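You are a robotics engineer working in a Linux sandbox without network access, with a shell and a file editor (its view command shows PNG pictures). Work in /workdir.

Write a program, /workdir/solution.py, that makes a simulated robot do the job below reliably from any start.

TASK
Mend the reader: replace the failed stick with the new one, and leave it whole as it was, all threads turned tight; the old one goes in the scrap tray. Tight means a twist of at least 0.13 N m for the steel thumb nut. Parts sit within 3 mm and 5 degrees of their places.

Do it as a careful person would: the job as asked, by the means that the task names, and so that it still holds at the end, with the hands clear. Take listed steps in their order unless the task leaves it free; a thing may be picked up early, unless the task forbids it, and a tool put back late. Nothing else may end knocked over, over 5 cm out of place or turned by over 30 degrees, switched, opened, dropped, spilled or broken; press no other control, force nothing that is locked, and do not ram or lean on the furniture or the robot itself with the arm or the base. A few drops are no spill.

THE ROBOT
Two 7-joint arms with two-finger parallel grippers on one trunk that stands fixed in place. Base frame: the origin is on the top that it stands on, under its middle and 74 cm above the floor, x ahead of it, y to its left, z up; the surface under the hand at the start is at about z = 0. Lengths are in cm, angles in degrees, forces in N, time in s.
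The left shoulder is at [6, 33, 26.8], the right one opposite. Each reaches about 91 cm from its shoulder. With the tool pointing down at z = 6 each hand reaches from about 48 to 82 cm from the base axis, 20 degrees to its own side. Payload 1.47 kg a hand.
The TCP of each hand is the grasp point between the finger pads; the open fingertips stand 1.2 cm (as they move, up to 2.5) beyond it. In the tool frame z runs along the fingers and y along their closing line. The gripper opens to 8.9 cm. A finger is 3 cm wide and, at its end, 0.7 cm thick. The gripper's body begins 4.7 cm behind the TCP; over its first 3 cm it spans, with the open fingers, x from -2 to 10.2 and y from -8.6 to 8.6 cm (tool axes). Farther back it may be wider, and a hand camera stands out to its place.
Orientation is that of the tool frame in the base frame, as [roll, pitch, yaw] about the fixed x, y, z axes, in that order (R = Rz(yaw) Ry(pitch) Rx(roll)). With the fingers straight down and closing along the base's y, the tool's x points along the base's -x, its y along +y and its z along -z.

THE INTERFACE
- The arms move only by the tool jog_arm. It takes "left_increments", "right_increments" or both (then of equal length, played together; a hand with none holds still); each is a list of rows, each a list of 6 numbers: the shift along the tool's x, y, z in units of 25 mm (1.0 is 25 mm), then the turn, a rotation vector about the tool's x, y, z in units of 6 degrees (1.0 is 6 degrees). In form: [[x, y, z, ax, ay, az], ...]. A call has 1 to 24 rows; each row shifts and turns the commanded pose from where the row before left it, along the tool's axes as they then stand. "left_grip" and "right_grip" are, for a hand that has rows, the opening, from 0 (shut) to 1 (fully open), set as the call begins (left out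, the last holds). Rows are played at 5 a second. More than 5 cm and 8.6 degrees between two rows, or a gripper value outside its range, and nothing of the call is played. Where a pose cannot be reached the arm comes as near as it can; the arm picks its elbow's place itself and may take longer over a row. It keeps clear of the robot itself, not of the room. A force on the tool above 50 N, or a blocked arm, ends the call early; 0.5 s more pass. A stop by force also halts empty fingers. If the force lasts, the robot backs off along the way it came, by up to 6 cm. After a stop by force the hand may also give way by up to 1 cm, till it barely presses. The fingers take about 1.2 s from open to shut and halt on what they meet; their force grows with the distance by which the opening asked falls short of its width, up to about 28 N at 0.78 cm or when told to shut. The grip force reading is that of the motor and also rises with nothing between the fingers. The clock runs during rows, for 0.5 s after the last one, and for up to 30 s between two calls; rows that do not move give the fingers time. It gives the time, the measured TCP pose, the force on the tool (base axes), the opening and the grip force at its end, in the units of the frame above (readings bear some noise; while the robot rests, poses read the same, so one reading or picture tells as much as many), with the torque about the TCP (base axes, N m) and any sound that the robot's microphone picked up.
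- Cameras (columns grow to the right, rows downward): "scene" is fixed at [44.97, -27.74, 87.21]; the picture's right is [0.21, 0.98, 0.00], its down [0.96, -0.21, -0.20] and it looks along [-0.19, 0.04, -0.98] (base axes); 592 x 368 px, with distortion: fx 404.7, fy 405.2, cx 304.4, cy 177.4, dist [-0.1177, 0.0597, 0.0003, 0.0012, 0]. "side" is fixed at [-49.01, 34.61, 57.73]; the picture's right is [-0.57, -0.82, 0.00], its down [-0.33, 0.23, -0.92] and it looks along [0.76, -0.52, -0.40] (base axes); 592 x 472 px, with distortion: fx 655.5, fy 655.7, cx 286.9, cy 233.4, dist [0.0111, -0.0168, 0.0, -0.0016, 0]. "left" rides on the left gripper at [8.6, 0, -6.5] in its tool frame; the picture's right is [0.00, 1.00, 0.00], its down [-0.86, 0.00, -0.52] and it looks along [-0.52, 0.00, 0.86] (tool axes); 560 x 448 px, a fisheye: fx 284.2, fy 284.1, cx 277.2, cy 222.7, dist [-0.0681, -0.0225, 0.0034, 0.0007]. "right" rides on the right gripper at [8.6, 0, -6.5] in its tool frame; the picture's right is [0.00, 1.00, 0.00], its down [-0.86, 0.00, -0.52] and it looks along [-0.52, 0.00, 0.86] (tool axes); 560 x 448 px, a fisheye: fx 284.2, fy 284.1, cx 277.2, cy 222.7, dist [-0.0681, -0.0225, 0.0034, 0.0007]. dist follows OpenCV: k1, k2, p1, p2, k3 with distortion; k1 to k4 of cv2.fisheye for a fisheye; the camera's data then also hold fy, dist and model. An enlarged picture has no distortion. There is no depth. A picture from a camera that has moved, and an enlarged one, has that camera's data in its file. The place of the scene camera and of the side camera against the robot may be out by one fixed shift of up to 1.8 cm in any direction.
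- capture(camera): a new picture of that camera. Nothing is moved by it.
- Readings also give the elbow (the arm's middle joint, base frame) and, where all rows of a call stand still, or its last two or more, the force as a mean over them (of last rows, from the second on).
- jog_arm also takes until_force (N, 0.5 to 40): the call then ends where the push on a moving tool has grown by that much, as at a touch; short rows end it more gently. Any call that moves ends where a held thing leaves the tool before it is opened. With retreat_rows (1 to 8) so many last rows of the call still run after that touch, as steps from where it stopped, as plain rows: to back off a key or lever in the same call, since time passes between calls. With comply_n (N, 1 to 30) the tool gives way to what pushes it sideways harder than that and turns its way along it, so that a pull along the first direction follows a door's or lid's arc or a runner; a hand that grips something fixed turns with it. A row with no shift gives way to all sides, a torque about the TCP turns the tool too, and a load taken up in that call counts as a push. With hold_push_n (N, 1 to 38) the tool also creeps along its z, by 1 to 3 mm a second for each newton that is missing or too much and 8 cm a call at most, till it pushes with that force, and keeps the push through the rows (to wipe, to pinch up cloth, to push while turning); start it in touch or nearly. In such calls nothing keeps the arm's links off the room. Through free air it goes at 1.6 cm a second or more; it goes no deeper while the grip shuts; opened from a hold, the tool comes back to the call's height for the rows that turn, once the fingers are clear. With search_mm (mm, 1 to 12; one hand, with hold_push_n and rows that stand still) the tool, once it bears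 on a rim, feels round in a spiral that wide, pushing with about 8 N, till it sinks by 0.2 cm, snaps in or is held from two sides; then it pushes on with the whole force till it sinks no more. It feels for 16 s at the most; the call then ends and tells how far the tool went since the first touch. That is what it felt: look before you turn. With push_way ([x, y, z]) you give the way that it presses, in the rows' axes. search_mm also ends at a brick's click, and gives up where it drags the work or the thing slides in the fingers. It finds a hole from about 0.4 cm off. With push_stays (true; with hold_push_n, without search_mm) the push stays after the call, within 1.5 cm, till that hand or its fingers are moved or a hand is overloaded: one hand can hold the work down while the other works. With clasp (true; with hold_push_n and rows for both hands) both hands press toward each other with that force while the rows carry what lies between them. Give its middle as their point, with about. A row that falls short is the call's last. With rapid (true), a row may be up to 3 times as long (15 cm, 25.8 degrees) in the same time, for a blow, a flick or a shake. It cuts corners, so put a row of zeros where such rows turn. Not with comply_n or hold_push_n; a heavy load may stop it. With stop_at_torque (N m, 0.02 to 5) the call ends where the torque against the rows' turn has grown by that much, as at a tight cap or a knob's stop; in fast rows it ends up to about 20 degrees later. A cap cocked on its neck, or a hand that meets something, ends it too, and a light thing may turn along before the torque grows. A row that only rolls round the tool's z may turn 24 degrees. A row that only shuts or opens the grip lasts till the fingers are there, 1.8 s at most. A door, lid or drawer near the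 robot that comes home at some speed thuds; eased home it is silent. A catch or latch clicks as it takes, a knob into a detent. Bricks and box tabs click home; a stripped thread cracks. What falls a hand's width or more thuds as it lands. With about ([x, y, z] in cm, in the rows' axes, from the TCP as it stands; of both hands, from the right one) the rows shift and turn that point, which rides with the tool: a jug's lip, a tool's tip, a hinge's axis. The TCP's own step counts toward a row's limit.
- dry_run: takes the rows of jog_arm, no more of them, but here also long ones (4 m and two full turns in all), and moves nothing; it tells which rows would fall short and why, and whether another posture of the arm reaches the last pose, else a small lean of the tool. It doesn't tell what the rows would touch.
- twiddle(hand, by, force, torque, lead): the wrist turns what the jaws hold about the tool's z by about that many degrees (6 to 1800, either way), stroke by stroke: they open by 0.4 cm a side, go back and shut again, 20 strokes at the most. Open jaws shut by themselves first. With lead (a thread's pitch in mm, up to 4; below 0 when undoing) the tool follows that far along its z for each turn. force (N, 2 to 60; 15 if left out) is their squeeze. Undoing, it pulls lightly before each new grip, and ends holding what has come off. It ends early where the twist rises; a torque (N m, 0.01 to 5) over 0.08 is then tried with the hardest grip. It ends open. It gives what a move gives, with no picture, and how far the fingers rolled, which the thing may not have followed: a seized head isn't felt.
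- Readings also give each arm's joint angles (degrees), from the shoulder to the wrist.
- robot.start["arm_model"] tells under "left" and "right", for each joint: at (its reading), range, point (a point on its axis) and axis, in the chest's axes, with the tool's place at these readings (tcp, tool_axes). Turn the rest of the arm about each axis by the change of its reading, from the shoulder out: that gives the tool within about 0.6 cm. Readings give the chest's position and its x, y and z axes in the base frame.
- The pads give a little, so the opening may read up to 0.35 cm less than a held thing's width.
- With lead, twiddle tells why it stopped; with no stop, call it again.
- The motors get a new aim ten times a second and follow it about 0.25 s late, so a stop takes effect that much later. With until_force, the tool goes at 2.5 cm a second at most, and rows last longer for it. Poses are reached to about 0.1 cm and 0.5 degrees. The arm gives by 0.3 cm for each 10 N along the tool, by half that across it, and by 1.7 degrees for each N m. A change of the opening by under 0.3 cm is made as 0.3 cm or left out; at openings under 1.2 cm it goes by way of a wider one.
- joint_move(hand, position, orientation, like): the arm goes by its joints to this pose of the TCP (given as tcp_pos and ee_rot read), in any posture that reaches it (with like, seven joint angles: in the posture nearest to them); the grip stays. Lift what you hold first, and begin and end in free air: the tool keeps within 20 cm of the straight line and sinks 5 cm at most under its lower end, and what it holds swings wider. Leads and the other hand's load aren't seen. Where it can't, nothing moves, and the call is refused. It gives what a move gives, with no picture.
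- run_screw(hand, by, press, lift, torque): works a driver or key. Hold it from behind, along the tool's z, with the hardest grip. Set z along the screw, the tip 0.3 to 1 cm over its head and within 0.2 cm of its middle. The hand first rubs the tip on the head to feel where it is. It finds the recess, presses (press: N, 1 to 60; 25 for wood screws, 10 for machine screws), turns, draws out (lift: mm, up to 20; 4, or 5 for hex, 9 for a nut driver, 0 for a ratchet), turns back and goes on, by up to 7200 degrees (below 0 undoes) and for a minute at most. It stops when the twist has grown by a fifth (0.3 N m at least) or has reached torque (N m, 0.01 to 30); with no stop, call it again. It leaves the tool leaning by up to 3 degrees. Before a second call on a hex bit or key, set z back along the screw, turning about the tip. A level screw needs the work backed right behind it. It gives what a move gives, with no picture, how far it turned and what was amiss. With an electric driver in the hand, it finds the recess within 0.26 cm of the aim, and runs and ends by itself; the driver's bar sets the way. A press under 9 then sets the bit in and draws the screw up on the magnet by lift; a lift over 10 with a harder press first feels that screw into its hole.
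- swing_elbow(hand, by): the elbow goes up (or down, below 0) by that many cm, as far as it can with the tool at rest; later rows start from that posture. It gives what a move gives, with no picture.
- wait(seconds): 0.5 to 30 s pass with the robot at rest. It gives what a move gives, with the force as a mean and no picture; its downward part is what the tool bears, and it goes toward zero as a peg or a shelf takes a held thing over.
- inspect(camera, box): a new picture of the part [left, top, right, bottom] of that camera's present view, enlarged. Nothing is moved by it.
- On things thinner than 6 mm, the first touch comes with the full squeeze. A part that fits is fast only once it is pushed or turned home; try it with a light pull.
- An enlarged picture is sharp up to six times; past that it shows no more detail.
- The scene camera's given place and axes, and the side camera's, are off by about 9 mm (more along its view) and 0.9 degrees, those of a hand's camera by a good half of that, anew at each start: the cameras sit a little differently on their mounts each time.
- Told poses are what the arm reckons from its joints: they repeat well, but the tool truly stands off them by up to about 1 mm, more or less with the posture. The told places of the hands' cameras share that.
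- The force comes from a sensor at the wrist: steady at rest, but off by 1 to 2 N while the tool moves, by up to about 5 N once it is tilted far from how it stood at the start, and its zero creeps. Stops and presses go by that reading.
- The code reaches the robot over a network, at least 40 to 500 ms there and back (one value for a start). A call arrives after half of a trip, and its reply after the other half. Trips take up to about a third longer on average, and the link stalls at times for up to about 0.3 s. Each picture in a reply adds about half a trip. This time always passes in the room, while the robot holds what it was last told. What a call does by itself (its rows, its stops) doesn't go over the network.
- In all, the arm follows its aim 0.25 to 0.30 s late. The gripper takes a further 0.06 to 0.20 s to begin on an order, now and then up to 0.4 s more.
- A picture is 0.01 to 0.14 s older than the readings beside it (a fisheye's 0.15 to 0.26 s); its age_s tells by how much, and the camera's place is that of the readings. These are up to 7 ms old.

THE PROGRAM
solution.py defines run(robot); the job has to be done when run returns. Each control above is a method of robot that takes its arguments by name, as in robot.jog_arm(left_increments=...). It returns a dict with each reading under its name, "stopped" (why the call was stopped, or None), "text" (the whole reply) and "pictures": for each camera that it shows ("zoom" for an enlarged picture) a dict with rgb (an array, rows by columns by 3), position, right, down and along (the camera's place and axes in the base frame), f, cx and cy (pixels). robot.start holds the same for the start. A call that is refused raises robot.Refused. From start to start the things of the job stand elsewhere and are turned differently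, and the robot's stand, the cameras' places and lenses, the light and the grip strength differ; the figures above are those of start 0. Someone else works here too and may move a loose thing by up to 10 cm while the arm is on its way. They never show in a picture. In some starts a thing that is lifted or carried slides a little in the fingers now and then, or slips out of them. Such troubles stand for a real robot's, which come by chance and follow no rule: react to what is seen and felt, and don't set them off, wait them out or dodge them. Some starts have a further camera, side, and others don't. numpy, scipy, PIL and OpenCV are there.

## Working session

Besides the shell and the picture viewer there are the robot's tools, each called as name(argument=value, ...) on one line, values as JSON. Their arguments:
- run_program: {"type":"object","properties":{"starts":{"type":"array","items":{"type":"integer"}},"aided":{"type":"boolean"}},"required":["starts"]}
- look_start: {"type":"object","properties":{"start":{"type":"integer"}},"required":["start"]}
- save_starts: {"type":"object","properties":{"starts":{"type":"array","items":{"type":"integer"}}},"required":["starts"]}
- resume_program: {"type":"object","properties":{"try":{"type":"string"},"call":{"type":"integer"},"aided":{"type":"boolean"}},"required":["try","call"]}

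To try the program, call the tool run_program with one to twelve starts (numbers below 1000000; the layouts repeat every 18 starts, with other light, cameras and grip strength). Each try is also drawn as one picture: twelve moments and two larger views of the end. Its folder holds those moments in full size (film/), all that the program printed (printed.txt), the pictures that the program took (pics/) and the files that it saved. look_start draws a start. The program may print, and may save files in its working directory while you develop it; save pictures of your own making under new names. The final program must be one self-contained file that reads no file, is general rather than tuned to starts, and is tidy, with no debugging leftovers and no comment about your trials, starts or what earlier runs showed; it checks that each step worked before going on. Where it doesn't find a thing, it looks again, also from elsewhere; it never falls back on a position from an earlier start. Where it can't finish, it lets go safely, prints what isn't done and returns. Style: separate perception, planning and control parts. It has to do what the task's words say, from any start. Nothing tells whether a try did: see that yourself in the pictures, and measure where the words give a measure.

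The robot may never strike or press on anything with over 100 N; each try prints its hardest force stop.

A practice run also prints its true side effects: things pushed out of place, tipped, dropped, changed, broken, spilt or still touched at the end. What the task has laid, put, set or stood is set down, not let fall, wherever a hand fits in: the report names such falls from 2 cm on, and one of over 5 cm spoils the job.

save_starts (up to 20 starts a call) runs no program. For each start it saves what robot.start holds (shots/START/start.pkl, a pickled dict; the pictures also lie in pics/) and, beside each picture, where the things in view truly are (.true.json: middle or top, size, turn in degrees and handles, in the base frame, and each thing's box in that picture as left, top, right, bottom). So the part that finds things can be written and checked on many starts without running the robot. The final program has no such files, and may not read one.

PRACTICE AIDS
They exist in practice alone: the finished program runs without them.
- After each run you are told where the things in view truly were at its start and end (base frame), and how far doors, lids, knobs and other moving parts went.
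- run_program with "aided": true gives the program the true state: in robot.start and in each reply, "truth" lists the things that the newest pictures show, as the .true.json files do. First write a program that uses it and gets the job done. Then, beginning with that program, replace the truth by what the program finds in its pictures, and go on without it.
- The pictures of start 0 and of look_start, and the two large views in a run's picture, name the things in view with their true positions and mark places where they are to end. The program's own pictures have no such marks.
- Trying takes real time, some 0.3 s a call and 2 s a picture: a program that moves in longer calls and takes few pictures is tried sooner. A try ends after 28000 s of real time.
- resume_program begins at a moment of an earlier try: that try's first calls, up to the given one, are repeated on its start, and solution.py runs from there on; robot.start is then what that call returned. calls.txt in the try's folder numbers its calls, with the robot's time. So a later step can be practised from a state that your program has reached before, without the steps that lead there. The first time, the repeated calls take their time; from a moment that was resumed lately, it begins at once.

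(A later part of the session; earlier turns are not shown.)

```bash
cd /workdir && cat runs/050_start133/printed.txt | tail -22 | cut -c1-220; sed -n '1073,1084p;1176,1196p' runs/050_start133/log.txt | cut -c1-250
```

```text
[679 1408s] Trouble: the left hand doesn't reach there; trying another way.
[679 1408s] Trouble: the left hand doesn't reach there; trying another way.
[679 1408s] Trouble: the left hand doesn't reach there; trying another way.
[679 1408s] Trouble: the left hand doesn't reach there; trying another way.
[679 1408s] Trouble: the left hand doesn't reach there; trying another way.
[679 1408s] Trouble: the left hand doesn't reach there; trying another way.
[679 1408s] Trouble: the left hand doesn't reach there; trying another way.
[679 1408s] Could not put the heat sink on: the heat sink does not go into its place.
[680 1411s] Trouble: the left hand doesn't reach there; trying another way.
[680 1411s] Trouble: the left hand doesn't reach there; trying another way.
[680 1411s] Trouble: the left hand doesn't reach there; trying another way.
[680 1411s] Trouble: the left hand doesn't reach there; trying another way.
[680 1411s] Trouble: the left hand doesn't reach there; trying another way.
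[680 1411s] Trouble: the left hand doesn't reach there; trying another way.
[680 1411s] Trouble: the left hand doesn't reach there; trying another way.
[680 1411s] Trouble: the left hand doesn't reach there; trying another way.
[680 1411s] Trouble: the left hand doesn't reach there; trying another way.
[680 1411s] Trouble: the left hand doesn't reach there; trying another way.
[680 1411s] Trouble: the left hand doesn't reach there; trying another way.
[680 1411s] Trouble: the left hand doesn't reach there; trying another way.
[687 1435s] Not done: put the heat sink on; put the hood on; put the first nut on; tighten the first nut; put the second nut on; tighten the second nut; check the work.
END calls 687 sim 1435 real 1600 cpu 99
 674 1398.8   wait ([-0.6, -0.2, 0.6], [0.01, -0.12, -0.03]) ([1.1, 0.1, 0.0], [0.01, 0.22, -0.02]) 
 674 1398.8 SET_DOWN False cpu 0.0
 675 1400.2   jog_a l 3 [ 0.44  0.   -2.46  0.    0.    0.  ] -> [65.3, 22.46, 6.03] [-180.0, -10.9, 131.3] F [-0.1, -0.2, -1.8] T [0.09, -0.02, -0.04] w 4.37   
 675 1400.2 MOVE_PART False cpu 0.6
 675 1400.2 FAIL in move_part the left hand doesn't reach there
 675 1400.2 PRINT Trouble: the left hand doesn't reach there; trying another way.
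 675 1400.2 FAIL in move_part the left hand doesn't reach there
 675 1400.2 PRINT Trouble: the left hand doesn't reach there; trying another way.
 675 1400.2 FAIL in move_part the left hand doesn't reach there
 675 1400.2 PRINT Trouble: the left hand doesn't reach there; trying another way.
 675 1400.2 PRINT Trouble: the heat sink does not go into its place; beginning the step again.
 676 1401.7   jog_a l 2 [ 0.02 -0.03  0.03  0.07  0.49  0.  ] -> [65.3, 22.46, 6.01] [-180.0, -10.9, 131.3] F [0.0, -0.4, -1.8] T [0.11, -0.01, -0.04] w 4.37   
 680 1410.8 FAIL in move_part the left hand doesn't reach there
 680 1410.8 PRINT Trouble: the left hand doesn't reach there; trying another way.
 680 1410.8 FAIL in move_part the left hand doesn't reach there
 680 1410.8 PRINT Trouble: the left hand doesn't reach there; trying another way.
 680 1410.8 FAIL in move_part the left hand doesn't reach there
 680 1410.8 PRINT Trouble: the left hand doesn't reach there; trying another way.
 680 1410.8 FAIL in move_part the left hand doesn't reach there
 680 1410.8 PRINT Trouble: the left hand doesn't reach there; trying another way.
 681 1417.7   jog_a l 24 [-1.76 -0.01  9.16 -0.   -0.    0.  ] force=4 -> [65.29, 22.38, 3.55] [180.0, -10.6, 131.3] F [0.8, -0.6, 0.1] T [0.11, 0.03, -0.03] w 4.37 q [ 21  46 -12  82   2  61 142]  STOP stopped in row 24 (left hand): the force on the
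 682 1419.1   wait ([0.2, -0.4, 0.2], [0.02, -0.09, -0.03]) ([1.1, 0.0, 0.0], [0.02, 0.21, -0.02]) 
 683 1420.5   jog_a l 1 [0. 0. 0. 0. 0. 0.] grip=6.0 -> [65.26, 22.35, 3.54] [-180.0, -11.1, 131.3] F [0.3, -0.4, -0.7] T [0.1, 0.04, -0.02] w 6.0   
 684 1422.1   jog_a l 4 [ 0.84  0.   -4.42  0.    0.    0.  ] -> [65.33, 22.36, 8.03] [-180.0, -11.1, 131.3] F [0.0, -0.2, -0.6] T [0.08, 0.0, -0.02] w 6.0 q [ 22  42 -12  80   2  67 142]  
 684 1422.1 ROUTE ('left', array([-39.05,  59.01,  34.  ]), 'top 34.0 cost 9.4') cpu 0.1
 684 1422.1 APPROACH (array([-147.,    0.,   -3.,   98.,    0.,   81.,   -0.]), '0.0') cpu 0.1
 684 1422.1 ROUTE ('left', array([53.23, 24.53, 34.  ]), 'top 34.0 cost 0.0') cpu 0.1
 685 1426.2   jog_a l 15 [ 12.85  -7.64 -24.67  -0.   -10.86  -0.  ] -> [53.35, 24.36, 34.04] [179.9, -0.7, 131.2] F [0.0, -0.4, -0.6] T [0.09, -0.02, -0.02] w 6.0 q [ 24   1 -14  97   0  82 142]  
 686 1432.3   joint l 1 [0. 0. 0. 0. 0. 0.] -> [-35.49, 57.11, 33.97] [-179.9, 0.1, 150.2] F [0.2, -0.4, -0.4] T [0.1, 0.01, -0.02] w 6.0 q [-138    0  -12   98    0   82    0]  
 686 1432.3 ROUTE ('left', array([-39.05,  59.01,  34.  ]), 'top 34.0 cost 0.0') cpu 0.1
 687 1435.4   jog_a l 7 [ 4.01 -0.03 -0.01 -0.03  0.03  0.06] -> [-39.06, 58.97, 34.01] [-179.9, 0.1, 150.2] F [0.4, -0.7, -0.3] T [0.13, 0.04, -0.02] w 6.0   
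 687 1435.4 TRAVEL True cpu 0.4
 687 1435.4 PRINT Not done: put the heat sink on; put the hood on; put the first nut on; tighten the first nut; put the second nut on; tighten the second nut; check the work.
```

```bash
cd /workdir && sed -n '935,1018p' runs/050_start133/log.txt | cut -c1-270 | grep -v "wait"
```

```text
 600 1222.7   jog_a r 2 [-0.14 -0.    0.02 -0.07  2.59 -0.04] -> [16.98, 12.13, 5.57] [179.8, -2.5, 86.4] F [1.1, 0.1, -1.4] T [-0.01, 0.2, -0.02] w 4.37   
 601 1225.0   jog_a r 7 [-0.1   0.    2.15  0.06  0.04  0.04] force=5 -> [16.95, 12.07, 3.59] [179.9, -2.9, 86.4] F [0.8, 0.0, -0.9] T [-0.02, 0.16, -0.01] w 4.37   STOP stopped in row 7 (right hand): the force on the tool changed by as much as was asked; the commanded 
 602 1226.3 SET_DOWN False cpu 0.0
 603 1227.7   jog_a r 3 [ 0.13  0.   -2.5   0.    0.    0.  ] -> [17.02, 12.07, 6.1] [179.9, -2.9, 86.4] F [0.6, 0.0, -1.5] T [0.01, 0.12, -0.02] w 4.37   
 603 1227.7 MOVE_PART False cpu 5.5
 603 1227.7 ROUTE ('right', array([26.09, -4.37,  5.93]), 'top 6.4 cost 0.0') cpu 0.1
 603 1227.7 APPROACH (array([ 50., -25.,   4., 123.,   2.,  82., -63.]), '0.0') cpu 0.1
 604 1232.3   jog_a r 17 [-17.13   6.03  -0.65   1.53  -0.25 -29.83] -> [26.1, -4.42, 5.92] [-179.9, -2.3, 116.3] F [0.7, -0.3, -1.1] T [0.05, 0.15, -0.02] w 4.37 q [ 40  -4  15 154   6  29 -67]  
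 604 1232.3 TRAVEL True cpu 0.2
 605 1232.3 REFIT heat sink on right True rating 0.92 moved [ 0.    0.01 -0.03 -0.   -0.09  0.01] ERR [0.03 0.04 0.21] yaw 0.3 tilt 2
 606 1235.3   jog_a r 8 [-0.1  -0.01  2.46 -0.04  0.19  0.02] force=5 -> [26.09, -4.35, 3.53] [179.9, -2.6, 116.2] F [0.5, 0.1, -0.5] T [-0.08, 0.12, -0.03] w 4.37   
 607 1236.8   jog_a r 15 [-0.07 -0.01  1.32  0.03  0.04 -0.02] force=3.5 -> [26.11, -4.37, 3.51] [179.9, -2.5, 116.3] F [0.3, -0.1, 0.8] T [-0.14, 0.05, -0.05] w 4.37   STOP stopped in row 4 (right hand): the force on the tool changed by as much as was asked; the comman
 608 1238.1 SET_DOWN False cpu 0.0
 609 1239.5   jog_a r 3 [ 0.11  0.   -2.5   0.    0.    0.  ] -> [26.05, -4.36, 6.0] [179.9, -2.7, 116.3] F [1.1, -0.4, -1.4] T [0.07, 0.18, -0.02] w 4.37   
 609 1239.5 MOVE_PART False cpu 0.6
 609 1239.5 ROUTE ('right', array([ 44.03, -23.89,   5.96]), 'top 7.8 cost 0.0') cpu 0.1
 609 1239.5 APPROACH (array([ 14., -17.,  -1., 116.,  -0.,  81., -88.]), '0.0') cpu 0.1
 610 1243.7   jog_a r 23 [-24.61  10.73  -1.1   -0.62   0.14  15.03] -> [40.98, -17.85, 7.79] [179.9, -2.9, 104.9] F [1.1, -0.1, -0.1] T [0.02, 0.2, -0.01] w 3.4 q [ 24  -1  -2 147   5  34 -87]  STOP stopped in row 16 (right hand): the held thing left the tool; the comm
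 612 1246.5   jog_a r 1 [0. 0. 0. 0. 0. 0.] grip=6.0 -> [40.98, -17.86, 7.77] [179.9, -2.8, 104.9] F [1.1, 0.0, -0.2] T [0.01, 0.2, -0.01] w 6.0   
 612 1246.5 FAIL in travel the heat sink slipped out of the fingers
 612 1246.5 FAIL in move_part the heat sink slipped out of the fingers
 612 1246.5 PRINT Trouble: the heat sink slipped out of the fingers; looking for it.
 613 1248.3   jog_a r 5 [ 0.25  0.01 -5.21  0.   -0.07 -0.  ] -> [41.01, -17.91, 13.01] [179.9, -2.7, 104.9] F [0.7, -0.1, -0.4] T [0.02, 0.14, -0.01] w 6.0 q [ 24  -9  -2 144   4  44 -85]  
 613 1248.3 CHOOSE_VISIT ('right', np.int64(3)) cpu 0.1
 613 1248.3 ROUTE ('right', array([ 40.95, -17.67,  16.  ]), 'top 16.0 cost 0.0') cpu 0.1
 613 1248.3 APPROACH (array([  24.,  -19.,   -0.,  118.,   -0.,   81., -111.]), '0.0') cpu 0.1
 614 1251.5   jog_a r 11 [  0.28   0.07  -2.99   0.81  -2.74 -30.09] -> [40.95, -17.68, 16.03] [179.9, -0.2, 135.0] F [0.6, 0.0, -0.3] T [0.01, 0.13, -0.02] w 6.0   
 614 1251.5 TRAVEL True cpu 0.2
 615 1251.5 SEARCH_FALLEN heat sink [ 40.95 -17.67] 4 [([37.6, -16.4, 1.5], 18)]
 616 1251.5 FALLEN heat sink 1 0.98 [ 37.76 -16.24   0.56] yaw 116.5 lean 16.6 ERR [-0.06  0.06 -0.13] yaw 0.5 tilt 18
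 616 1251.5 FALLEN heat sink 1 0.98 [ 37.76 -16.24   0.56] yaw 116.5 lean 16.6 ERR [-0.06  0.06 -0.13] yaw 0.5 tilt 18
 617 1251.5 FALLEN heat sink 1 0.47 [ 51.65 -21.49   3.94] yaw 81.4 lean 42.2 ERR [13.52 -4.88  3.07] yaw -34.6 tilt 18
 617 1251.5 FALLEN heat sink 1 0.47 [ 52.45 -21.67   2.92] yaw 83.8 lean 41.2 ERR [14.31 -5.13  2.06] yaw -32.2 tilt 18
 618 1251.5 FALLEN heat sink 1 0.50 [50.52 -3.62  4.79] yaw 88.0 lean 20.1 ERR [12.63 12.83  4.09] yaw -28.0 tilt 18
 618 1251.5 FALLEN heat sink 1 0.47 [50.64 -3.63  4.83] yaw 90.4 lean 26.7 ERR [12.66 12.76  4.09] yaw -25.6 tilt 18
 619 1251.5 FALLEN heat sink 1 0.46 [ 49.82 -21.27   5.69] yaw 93.5 lean 15.3 ERR [12.01 -4.94  5.01] yaw -22.5 tilt 18
 619 1251.5 CHOOSE_VISIT ('right', np.int64(0)) cpu 0.0
 619 1251.5 ROUTE ('right', array([ 37.76, -16.24,  12.  ]), 'top 42.0 cost 3.5') cpu 0.1
 619 1251.5 APPROACH (array([  85.,  -34.,  -42.,  120.,  -22.,   87., -155.]), '0.2') cpu 0.1
 619 1251.5 ROUTE ('right', array([ 40.95, -17.68,  34.  ]), 'top 34.0 cost 0.0') cpu 0.1
 620 1264.7   jog_a r 11 [  0.03   0.02 -17.99   0.03  -0.06  -0.  ] -> [40.93, -17.71, 33.95] [179.9, -0.2, 135.0] F [0.9, -0.3, -0.4] T [0.05, 0.17, -0.01] w 6.0 q [  26  -19   -2  118    0   81 -111]  
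 621 1266.8   joint r 1 [0. 0. 0. 0. 0. 0.] -> [37.79, -16.23, 33.97] [-179.8, -0.1, -155.1] F [1.1, -0.1, -0.2] T [0.0, 0.19, -0.02] w 6.0 q [  83  -33  -40  120  -21   87 -156]  
 621 1266.8 ROUTE ('right', array([ 37.76, -16.24,  12.  ]), 'top 34.0 cost 0.2') cpu 0.1
 622 1270.5   jog_a r 14 [-0.01  0.04 21.99 -0.06 -0.03 -0.03] -> [37.77, -16.18, 12.02] [-179.8, 0.0, -155.2] F [0.9, 0.1, 0.1] T [0.0, 0.17, -0.02] w 6.0 q [  86  -21  -58  148  -25   47 -158]  
 622 1270.5 TRAVEL True cpu 0.4
 623 1270.5 FALLEN heat sink 2 0.95 [ 37.8  -16.26   0.67] yaw 116.6 lean 17.6 ERR [-0.03  0.03 -0.02] yaw 0.6 tilt 18
 623 1270.5 FALLEN heat sink 2 0.95 [ 37.8  -16.26   0.67] yaw 116.6 lean 17.6 ERR [-0.03  0.03 -0.02] yaw 0.6 tilt 18
 623 1270.5 FIND_FALLEN heat sink cpu 11.0
 623 1270.5 CHOOSE_VISIT ('left', np.int64(5)) cpu 1.7
 623 1270.5 ROUTE ('right', array([-39.05, -58.99,  34.  ]), 'top 34.0 cost 12.7') cpu 0.1
 623 1270.5 APPROACH (array([-150.,    0.,   -0.,   98.,    0.,   81.,    0.]), '0.0') cpu 0.1
 623 1270.5 ROUTE ('right', array([ 37.77, -16.18,  34.  ]), 'top 34.0 cost 0.1') cpu 0.1
 624 1279.5   jog_a r 14 [ -0.02  -0.   -21.99  -0.06   0.     0.14] -> [37.73, -16.23, 33.97] [-179.8, 0.0, -155.2] F [0.7, -0.3, -0.3] T [0.04, 0.14, -0.02] w 6.0 q [  82  -33  -40  120  -21   86 -156]  
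 625 1285.2   joint r 1 [0. 0. 0. 0. 0. 0.] -> [-35.63, -56.92, 33.99] [-180.0, 0.2, -150.1] F [0.8, 0.0, -0.4] T [0.0, 0.16, -0.02] w 6.0 q [-119    1  -32   98    0   82    0]  
 625 1285.2 ROUTE ('right', array([-39.05, -58.99,  34.  ]), 'top 34.0 cost 0.1') cpu 0.1
 626 1287.5   jog_a r 7 [ 4.   -0.03 -0.01 -0.    0.06 -0.03] -> [-39.08, -58.98, 33.96] [179.9, 0.2, -149.9] F [1.0, -0.1, -0.1] T [0.03, 0.19, -0.02] w 6.0   
 626 1287.5 TRAVEL True cpu 0.4
 627 1288.5   jog_a l 1 [0. 0. 0. 0. 0. 0.] grip=6.0 -> [-39.03, 59.03, 33.96] [-179.9, 0.0, 149.9] F [0.2, -0.5, -0.4] T [0.11, 0.01, -0.02] w 6.05   
 627 1288.5 ROUTE ('left', array([ 37.02, -16.64,   7.88]), 'top 34.0 cost 8.4') cpu 0.1
 627 1288.5 APPROACH (array([54.,  0.,  4., 98., -0., 81., -5.]), '0.2') cpu 0.1
 627 1288.5 ROUTE ('left', array([-35.58,  57.03,  34.  ]), 'top 34.0 cost 0.0') cpu 0.1
 628 1290.9   jog_a l 7 [-4.    0.02 -0.02 -0.05  0.    0.05] -> [-35.58, 57.0, 33.94] [-179.9, 0.0, 149.9] F [-0.1, -0.2, -0.4] T [0.07, -0.03, -0.01] w 6.05   
 629 1296.8   joint l 1 [0. 0. 0. 0. 0. 0.] -> [31.4, -7.74, 33.97] [-179.9, 0.1, -63.6] F [0.2, -0.2, -0.5] T [0.06, 0.01, -0.02] w 6.05 q [46  0 12 98  0 82 -5]  
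 629 1296.8 ROUTE ('left', array([ 37.02, -16.64,   7.88]), 'top 34.0 cost 0.3') cpu 0.1
 630 1300.5   jog_a l 14 [10.49  2.54 25.91 17.57  0.17 -0.09] -> [37.01, -16.61, 7.88] [-162.5, -0.3, -63.4] F [0.2, -0.2, -0.4] T [0.08, 0.0, -0.02] w 6.05 q [ 56  32   9  99 -29  52  19]  
 630 1300.5 TRAVEL True cpu 0.3
 631 1300.5 FALLEN heat sink 3 0.95 [ 37.78 -16.26   0.69] yaw 116.5 lean 17.4 ERR [-0.04  0.03 -0.  ] yaw 0.5 tilt 18
 631 1300.5 LOCATE True cpu 1.6
 632 1304.4   jog_a l 6 [-0.01  1.34  1.88 -0.19  0.02  0.08] force=6 -> [36.38, -16.96, 5.65] [-162.5, -0.3, -63.4] F [0.3, -0.3, -0.5] T [0.08, 0.01, 0.0] w 6.05   
 633 1306.6   jog_a l 7 [-0.01 -0.    2.39 -0.04 -0.02  0.04] force=5 -> [36.97, -16.65, 3.35] [-162.5, -0.3, -63.4] F [0.2, -0.5, -0.4] T [0.11, 0.0, 0.0] w 6.05   
 633 1306.6 COME_DOWN True cpu 0.0
 634 1308.2   jog_a l 1 [0. 0. 0. 0. 0. 0.] grip=3.4 -> [37.08, -16.64, 3.37] [-162.5, -0.3, -63.4] F [0.0, -0.5, -0.5] T [0.04, -0.08, 0.01] w 4.37   
 634 1308.2 CLOSE_ON True cpu 0.0
 635 1311.0   jog_a l 10 [ 0.04 -0.7  -2.08  0.06  0.03 -0.06] force=9 -> [37.08, -16.62, 5.57] [-162.6, -0.3, -63.4] F [0.4, -0.6, -1.8] T [0.12, 0.03, 0.01] w 4.37   
 635 1311.0 ROUTE ('left', array([ 24.53, -23.67,   5.8 ]), 'top 7.4 cost 0.0') cpu 0.1
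 635 1311.0 APPROACH (array([ 70.,   0.,   2.,  98.,  -0.,  81., 128.]), '0.0') cpu 0.1
 636 1316.7   jog_a l 23 [  -9.21    5.92   -1.82  -17.07  -18.27 -117.79] -> [24.57, -23.65, 5.88] [-179.9, 0.0, 56.1] F [0.3, -0.3, -1.5] T [0.06, 0.02, -0.02] w 4.37 q [ 74  36  -2  96   2  48 127]  
 636 1316.7 TRAVEL True cpu 0.2
 637 1316.7 REFIT heat sink on left True rating 0.90 moved [ 0.01  0.03 -0.1   0.   -3.98 -0.09] ERR [0.09 0.05 0.63] yaw 0.0 tilt 0
 638 1318.5   jog_a l 2 [-0.21 -0.03 -0.05 -0.02  4.   -0.13] -> [24.44, -23.78, 5.85] [-179.7, -3.9, 56.1] F [0.0, -0.3, -1.5] T [0.07, -0.01, -0.02] w 4.37   
 639 1320.9   jog_a l 8 [-0.19 -0.    2.46 -0.08  0.04 -0.07] force=5 -> [24.43, -23.91, 3.69] [179.9, -3.4, 56.5] F [0.3, 0.7, 2.8] T [-0.19, 0.26, -0.08] w 4.37   
```

```bash
cd /workdir && grep -n "joint.*STOP\|STOP.*over\|BLOCKED" runs/050_start133/log.txt | cut -c1-330 | head; grep -l "joint.*STOP" runs/0[45]*/log.txt
```

```text
631: 441  876.5   joint l 1 [0. 0. 0. 0. 0. 0.] -> [18.1, 34.16, 19.51] [82.2, 21.1, -56.3] F [0.2, -0.9, 0.5] T [0.02, -0.06, -0.11] w 0.05 q [-29  21   1 135  10 120 -64]  STOP stopped (left hand): the force on the tool passed its limit at 144 N (the readings are from after the stop); t
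runs/049_start123/log.txt
runs/050_start133/log.txt
```

```bash
cd /workdir && sed -n '612,645p' runs/050_start133/log.txt | cut -c1-260; grep -n -B8 "joint.*STOP" runs/049_start123/log.txt | cut -c1-300
```

```text
 426  849.7 JOIN_IN True cpu 0.3
 427  851.1   jog_a r 3 [-0.14  0.    0.03  0.    0.    0.  ] -> [37.54, -4.76, 4.41] [-179.9, 13.7, -63.5] F [2.0, -2.2, 2.2] T [-0.04, 0.09, 0.02] w 2.21   
 428  852.5   jog_a r 3 [-0.15  0.02 -0.02  0.    0.    0.  ] -> [37.54, -4.76, 4.41] [180.0, 13.7, -63.5] F [2.9, -3.3, 0.3] T [-0.03, 0.08, 0.05] w 2.21   
 429  854.0   jog_a r 3 [-0.14  0.01  0.02  0.    0.    0.  ] -> [37.32, -4.36, 4.41] [180.0, 13.8, -63.5] F [0.3, 0.0, -0.3] T [0.01, 0.07, -0.01] w 2.21  HEARD pop 
 429  854.0 URGE (True, [('left', array([-0.7,  2. , 24.8])), ('right', array([-0.4, -0.3,  0. ]))]) cpu 0.0
 430  855.1   jog_a r 2 [-0.02 -0.01  0.05 -0.02  0.1  -0.  ] -> [37.35, -4.35, 4.42] [180.0, 13.8, -63.5] F [0.4, 0.0, -0.4] T [0.02, 0.09, -0.01] w 2.21   
 431  856.6   jog_a r 3 [-0.14 -0.01  0.03  0.1  -0.   -0.  ] force=4 -> [37.24, -4.24, 4.41] [-180.0, 13.7, -63.5] F [1.2, 0.2, -0.4] T [0.01, 0.12, 0.0] w 2.21   
 432  857.8   jog_a r 2 [ 0.    0.02 -0.   -0.07  0.07 -0.  ] -> [37.24, -4.24, 4.41] [-180.0, 13.8, -63.5] F [1.0, 0.4, -0.3] T [0.02, 0.1, -0.02] w 2.21   
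 433  859.2   jog_a r 1 [0. 0. 0. 0. 0. 0.] grip=3.2 -> [37.24, -4.24, 4.42] [-179.9, 13.8, -63.5] F [0.7, 0.0, -0.4] T [0.0, 0.14, 0.01] w 3.2   
 434  861.0   jog_a l 5 [-0.45  0.45 -0.91 -0.7  -0.29 -0.29] -> [30.73, 2.75, 3.53] [149.3, 0.3, 116.3] F [0.3, -0.4, -0.3] T [0.08, 0.02, 0.02] w 0.0   
 435  863.2   jog_a r 7 [ 0.01  0.   -8.   -0.03 -0.05  0.  ] -> [38.12, -5.95, 12.16] [-179.9, 13.8, -63.5] F [0.3, 0.2, -0.1] T [-0.01, 0.08, 0.0] w 3.2 q [ 34  -1   1 138  20  42  83]  
 436  865.4   jog_a l 7 [-0.05 -0.02 -8.05  0.    0.12  0.19] -> [27.02, 0.95, 10.41] [149.2, 0.3, 116.3] F [0.4, -0.3, -0.3] T [0.08, 0.01, 0.03] w 0.0 q [  14   -1   57  143  -40   50 -143]  
 436  865.4 ROUTE ('left', array([-39.05,  59.01,  34.  ]), 'top 34.0 cost 37.5') cpu 0.1
 436  865.4 APPROACH (array([-149.,    0.,   -1.,   98.,    0.,   81.,   -0.]), '0.0') cpu 0.1
 436  865.4 ROUTE ('left', array([27.02,  0.95, 34.  ]), 'top 34.0 cost 19.7') cpu 0.1
 437  869.5   jog_a l 24 [ -0.05   5.16  -9.48   8.42  46.56 -94.01] -> [27.09, 0.86, 18.63] [153.6, 0.3, 169.2] F [0.5, -0.5, -0.5] T [0.11, 0.05, 0.03] w 0.0 q [  13    6   54  119  -19   81 -116]  
 438  870.5   jog_a l 24 [  -0.02    1.75   -5.75    9.9    34.5  -114.77] -> [27.09, 0.86, 18.63] [153.6, 0.3, 169.6] F [0.6, -0.4, -0.4] T [0.1, 0.07, 0.03] w 0.0 q [  13    6   54  119  -19   81 -116]  
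 439  871.5   jog_a l 24 [  -0.01    0.69   -5.97   10.11   13.49 -119.06] -> [27.09, 0.86, 18.62] [153.6, 0.3, 169.6] F [0.5, -0.5, -0.4] T [0.11, 0.05, 0.02] w 0.0 q [  13    6   54  119  -19   81 -116]  
 440  873.5   jog_a l 6 [ -0.     0.01  -0.75   1.28   0.2  -15.  ] -> [27.02, 0.59, 19.37] [155.7, 6.3, -176.5] F [0.4, -0.4, -0.4] T [0.09, 0.04, 0.02] w 0.0   
 441  876.5   joint l 1 [0. 0. 0. 0. 0. 0.] -> [18.1, 34.16, 19.51] [82.2, 21.1, -56.3] F [0.2, -0.9, 0.5] T [0.02, -0.06, -0.11] w 0.05 q [-29  21   1 135  10 120 -64]  STOP stopped (left hand): the force on the tool passed its limit at 144 N (the readings ar
 441  876.5 APPROACH (array([  2., -27.,  43., 117.,  18.,  85., 156.]), '0.1') cpu 0.1
 442  881.9   joint l 1 [0. 0. 0. 0. 0. 0.] -> [27.02, 0.94, 33.97] [180.0, 0.1, 116.3] F [0.4, -0.2, -0.3] T [0.05, 0.06, -0.01] w 0.0 q [  1 -28  43 117  19  85 156]  
 443  887.5   joint l 1 [0. 0. 0. 0. 0. 0.] -> [-35.61, 56.97, 33.97] [180.0, 0.1, 150.1] F [0.3, -0.5, -0.2] T [0.09, 0.04, -0.01] w 0.0 q [-139    0  -11   98    0   82    0]  
 443  887.5 ROUTE ('left', array([-39.05,  59.01,  34.  ]), 'top 34.0 cost 0.0') cpu 0.1
 444  889.8   jog_a l 7 [ 4.    0.02 -0.01  0.    0.03  0.03] -> [-39.04, 59.03, 33.99] [180.0, 0.0, 150.1] F [0.4, -0.4, -0.1] T [0.09, 0.05, -0.01] w 0.0   
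 444  889.8 TRAVEL True cpu 0.5
 445  889.8 RATE reader right 0.78 [37.03 -3.71 -0.04] yaw -63.5 moved [ 0.   -0.02 -0.04  0.11 -0.09  0.  ] ERR [ 0.03 -0.01 -0.09] yaw -0.5 tilt 0
 445  889.8 LOCATE True cpu 0.3
 446  889.8 REFIT old stick on reader True rating 0.95 moved [-0.36 -0.06  0.   -0.   -0.15  0.02] ERR [-0.07  0.06 -0.03] yaw -0.5 tilt 90
 447  889.8 RATE reader right 0.95 [37.03 -3.69 -0.04] yaw -63.5 moved [-0.01  0.   -0.04  0.01  0.   -0.01] ERR [ 0.03  0.01 -0.09] yaw -0.5 tilt 0
 447  889.8 LOCATE True cpu 0.3
 447  889.8 ===== 9 put the old stick in the tray
 447  889.8 CHOOSE_VISIT ('left', np.int64(0)) cpu 0.7
 447  889.8 ROUTE ('right', array([-39.05, -58.99,  34.  ]), 'top 34.0 cost 8.3') cpu 0.1
1120- 688 1535.2 ROUTE ('left', array([ 12.91, -12.43,   5.96]), 'top 16.7 cost 8.7') cpu 0.1
1121- 688 1535.2 APPROACH (array([   1.,   41.,  109.,  100.,  -38.,   94., -156.]), '0.9') cpu 0.1
1122- 688 1535.2 ROUTE ('left', array([ 17.46, -13.6 ,  34.  ]), 'top 34.0 cost 8.6') cpu 0.1
1123- 689 1536.9   jog_a l 24 [ 13.43 -16.31 -23.99  -0.    -8.8   -0.  ] -> [22.14, -32.59, 9.08] [-180.0, -8.8, 47.2] F [-0.7, -1.2, -1.2] T [0.15, -0.1, 0.0] w 4.4 q [ 80  56  -4  54  -4  75 127]  
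1124- 690 1538.4   jog_a l 3 [-0. -0. -0.  0.  0.  0.] -> [22.14, -32.58, 9.08] [-180.0, -8.8, 47.2] F [-0.7, -1.4, -1.2] T [0.17, -0.11, 0.0] w 4.4   
1125- 691 1538.4 REFUSED joint_move it found no way there; nothing moved
1126- 691 1538.4 APPROACH (array([ 74.,   0.,   2.,  98.,  -0.,  81., 123.]), '0.0') cpu 0.1
1127- 692 1541.1   joint l 1 [0. 0. 0. 0. 0. 0.] -> [17.5, -13.5, 33.99] [-179.7, -0.1, 47.2] F [-1.0, -1.4, -1.1] T [0.18, -0.17, 0.01] w 4.4 q [ 77   0  -1  98   0  82 123]  
1128: 693 1547.8   joint l 1 [0. 0. 0. 0. 0. 0.] -> [12.83, -12.47, 33.98] [-179.9, 0.0, 92.1] F [-0.8, -1.3, -0.3] T [0.18, -0.12, 0.0] w 3.4 q [   1   40  108  100  -38   94 -156] HEARD thud STOP stopped (left hand): the held thing left the tool; the commanded pose is now the measured one
--
1203- 733 1641.8 COME_DOWN True cpu 0.0
1204- 734 1643.4   jog_a l 1 [0. 0. 0. 0. 0. 0.] grip=3.4 -> [11.42, -13.07, 2.62] [-179.9, -0.1, 61.9] F [-1.2, -1.0, 0.3] T [0.29, -0.26, 0.04] w 4.35   
1205- 734 1643.4 CLOSE_ON True cpu 0.0
1206- 735 1646.5   jog_a l 10 [-0.02  0.   -2.22  0.05  0.05 -0.09] force=9 -> [11.41, -13.02, 4.81] [-179.9, -0.1, 61.9] F [-1.2, -1.0, -1.6] T [0.13, -0.18, 0.0] w 4.35   
1207- 735 1646.5 ROUTE ('left', array([ 20.31, -30.24,   9.12]), 'top 15.1 cost 25.7') cpu 0.1
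1208- 735 1646.5 APPROACH (array([ 74.,   0.,  -0.,  98.,   0.,  81., -59.]), '2.2') cpu 0.1
1209- 735 1646.5 ROUTE ('left', array([ 11.41, -13.02,  34.  ]), 'top 34.0 cost 0.1') cpu 0.1
1210- 736 1652.4   jog_a l 23 [  0.06  -0.05 -29.18  -0.1   -0.1    0.  ] -> [11.49, -13.01, 33.94] [-179.9, -0.1, 61.8] F [-0.9, -1.1, -1.6] T [0.15, -0.14, 0.0] w 4.35 q [ 50  -3  32 102   2  81 144]  
1211: 737 1656.8   joint l 1 [0. 0. 0. 0. 0. 0.] -> [18.23, -13.24, 34.03] [179.7, 0.0, -108.8] F [-0.9, -1.1, -0.3] T [0.13, -0.14, 0.0] w 3.4 q [ 48   0  28  98   0  82 -34] HEARD thud STOP stopped (left hand): the held thing left the tool; the commanded pose is now the measured one
```

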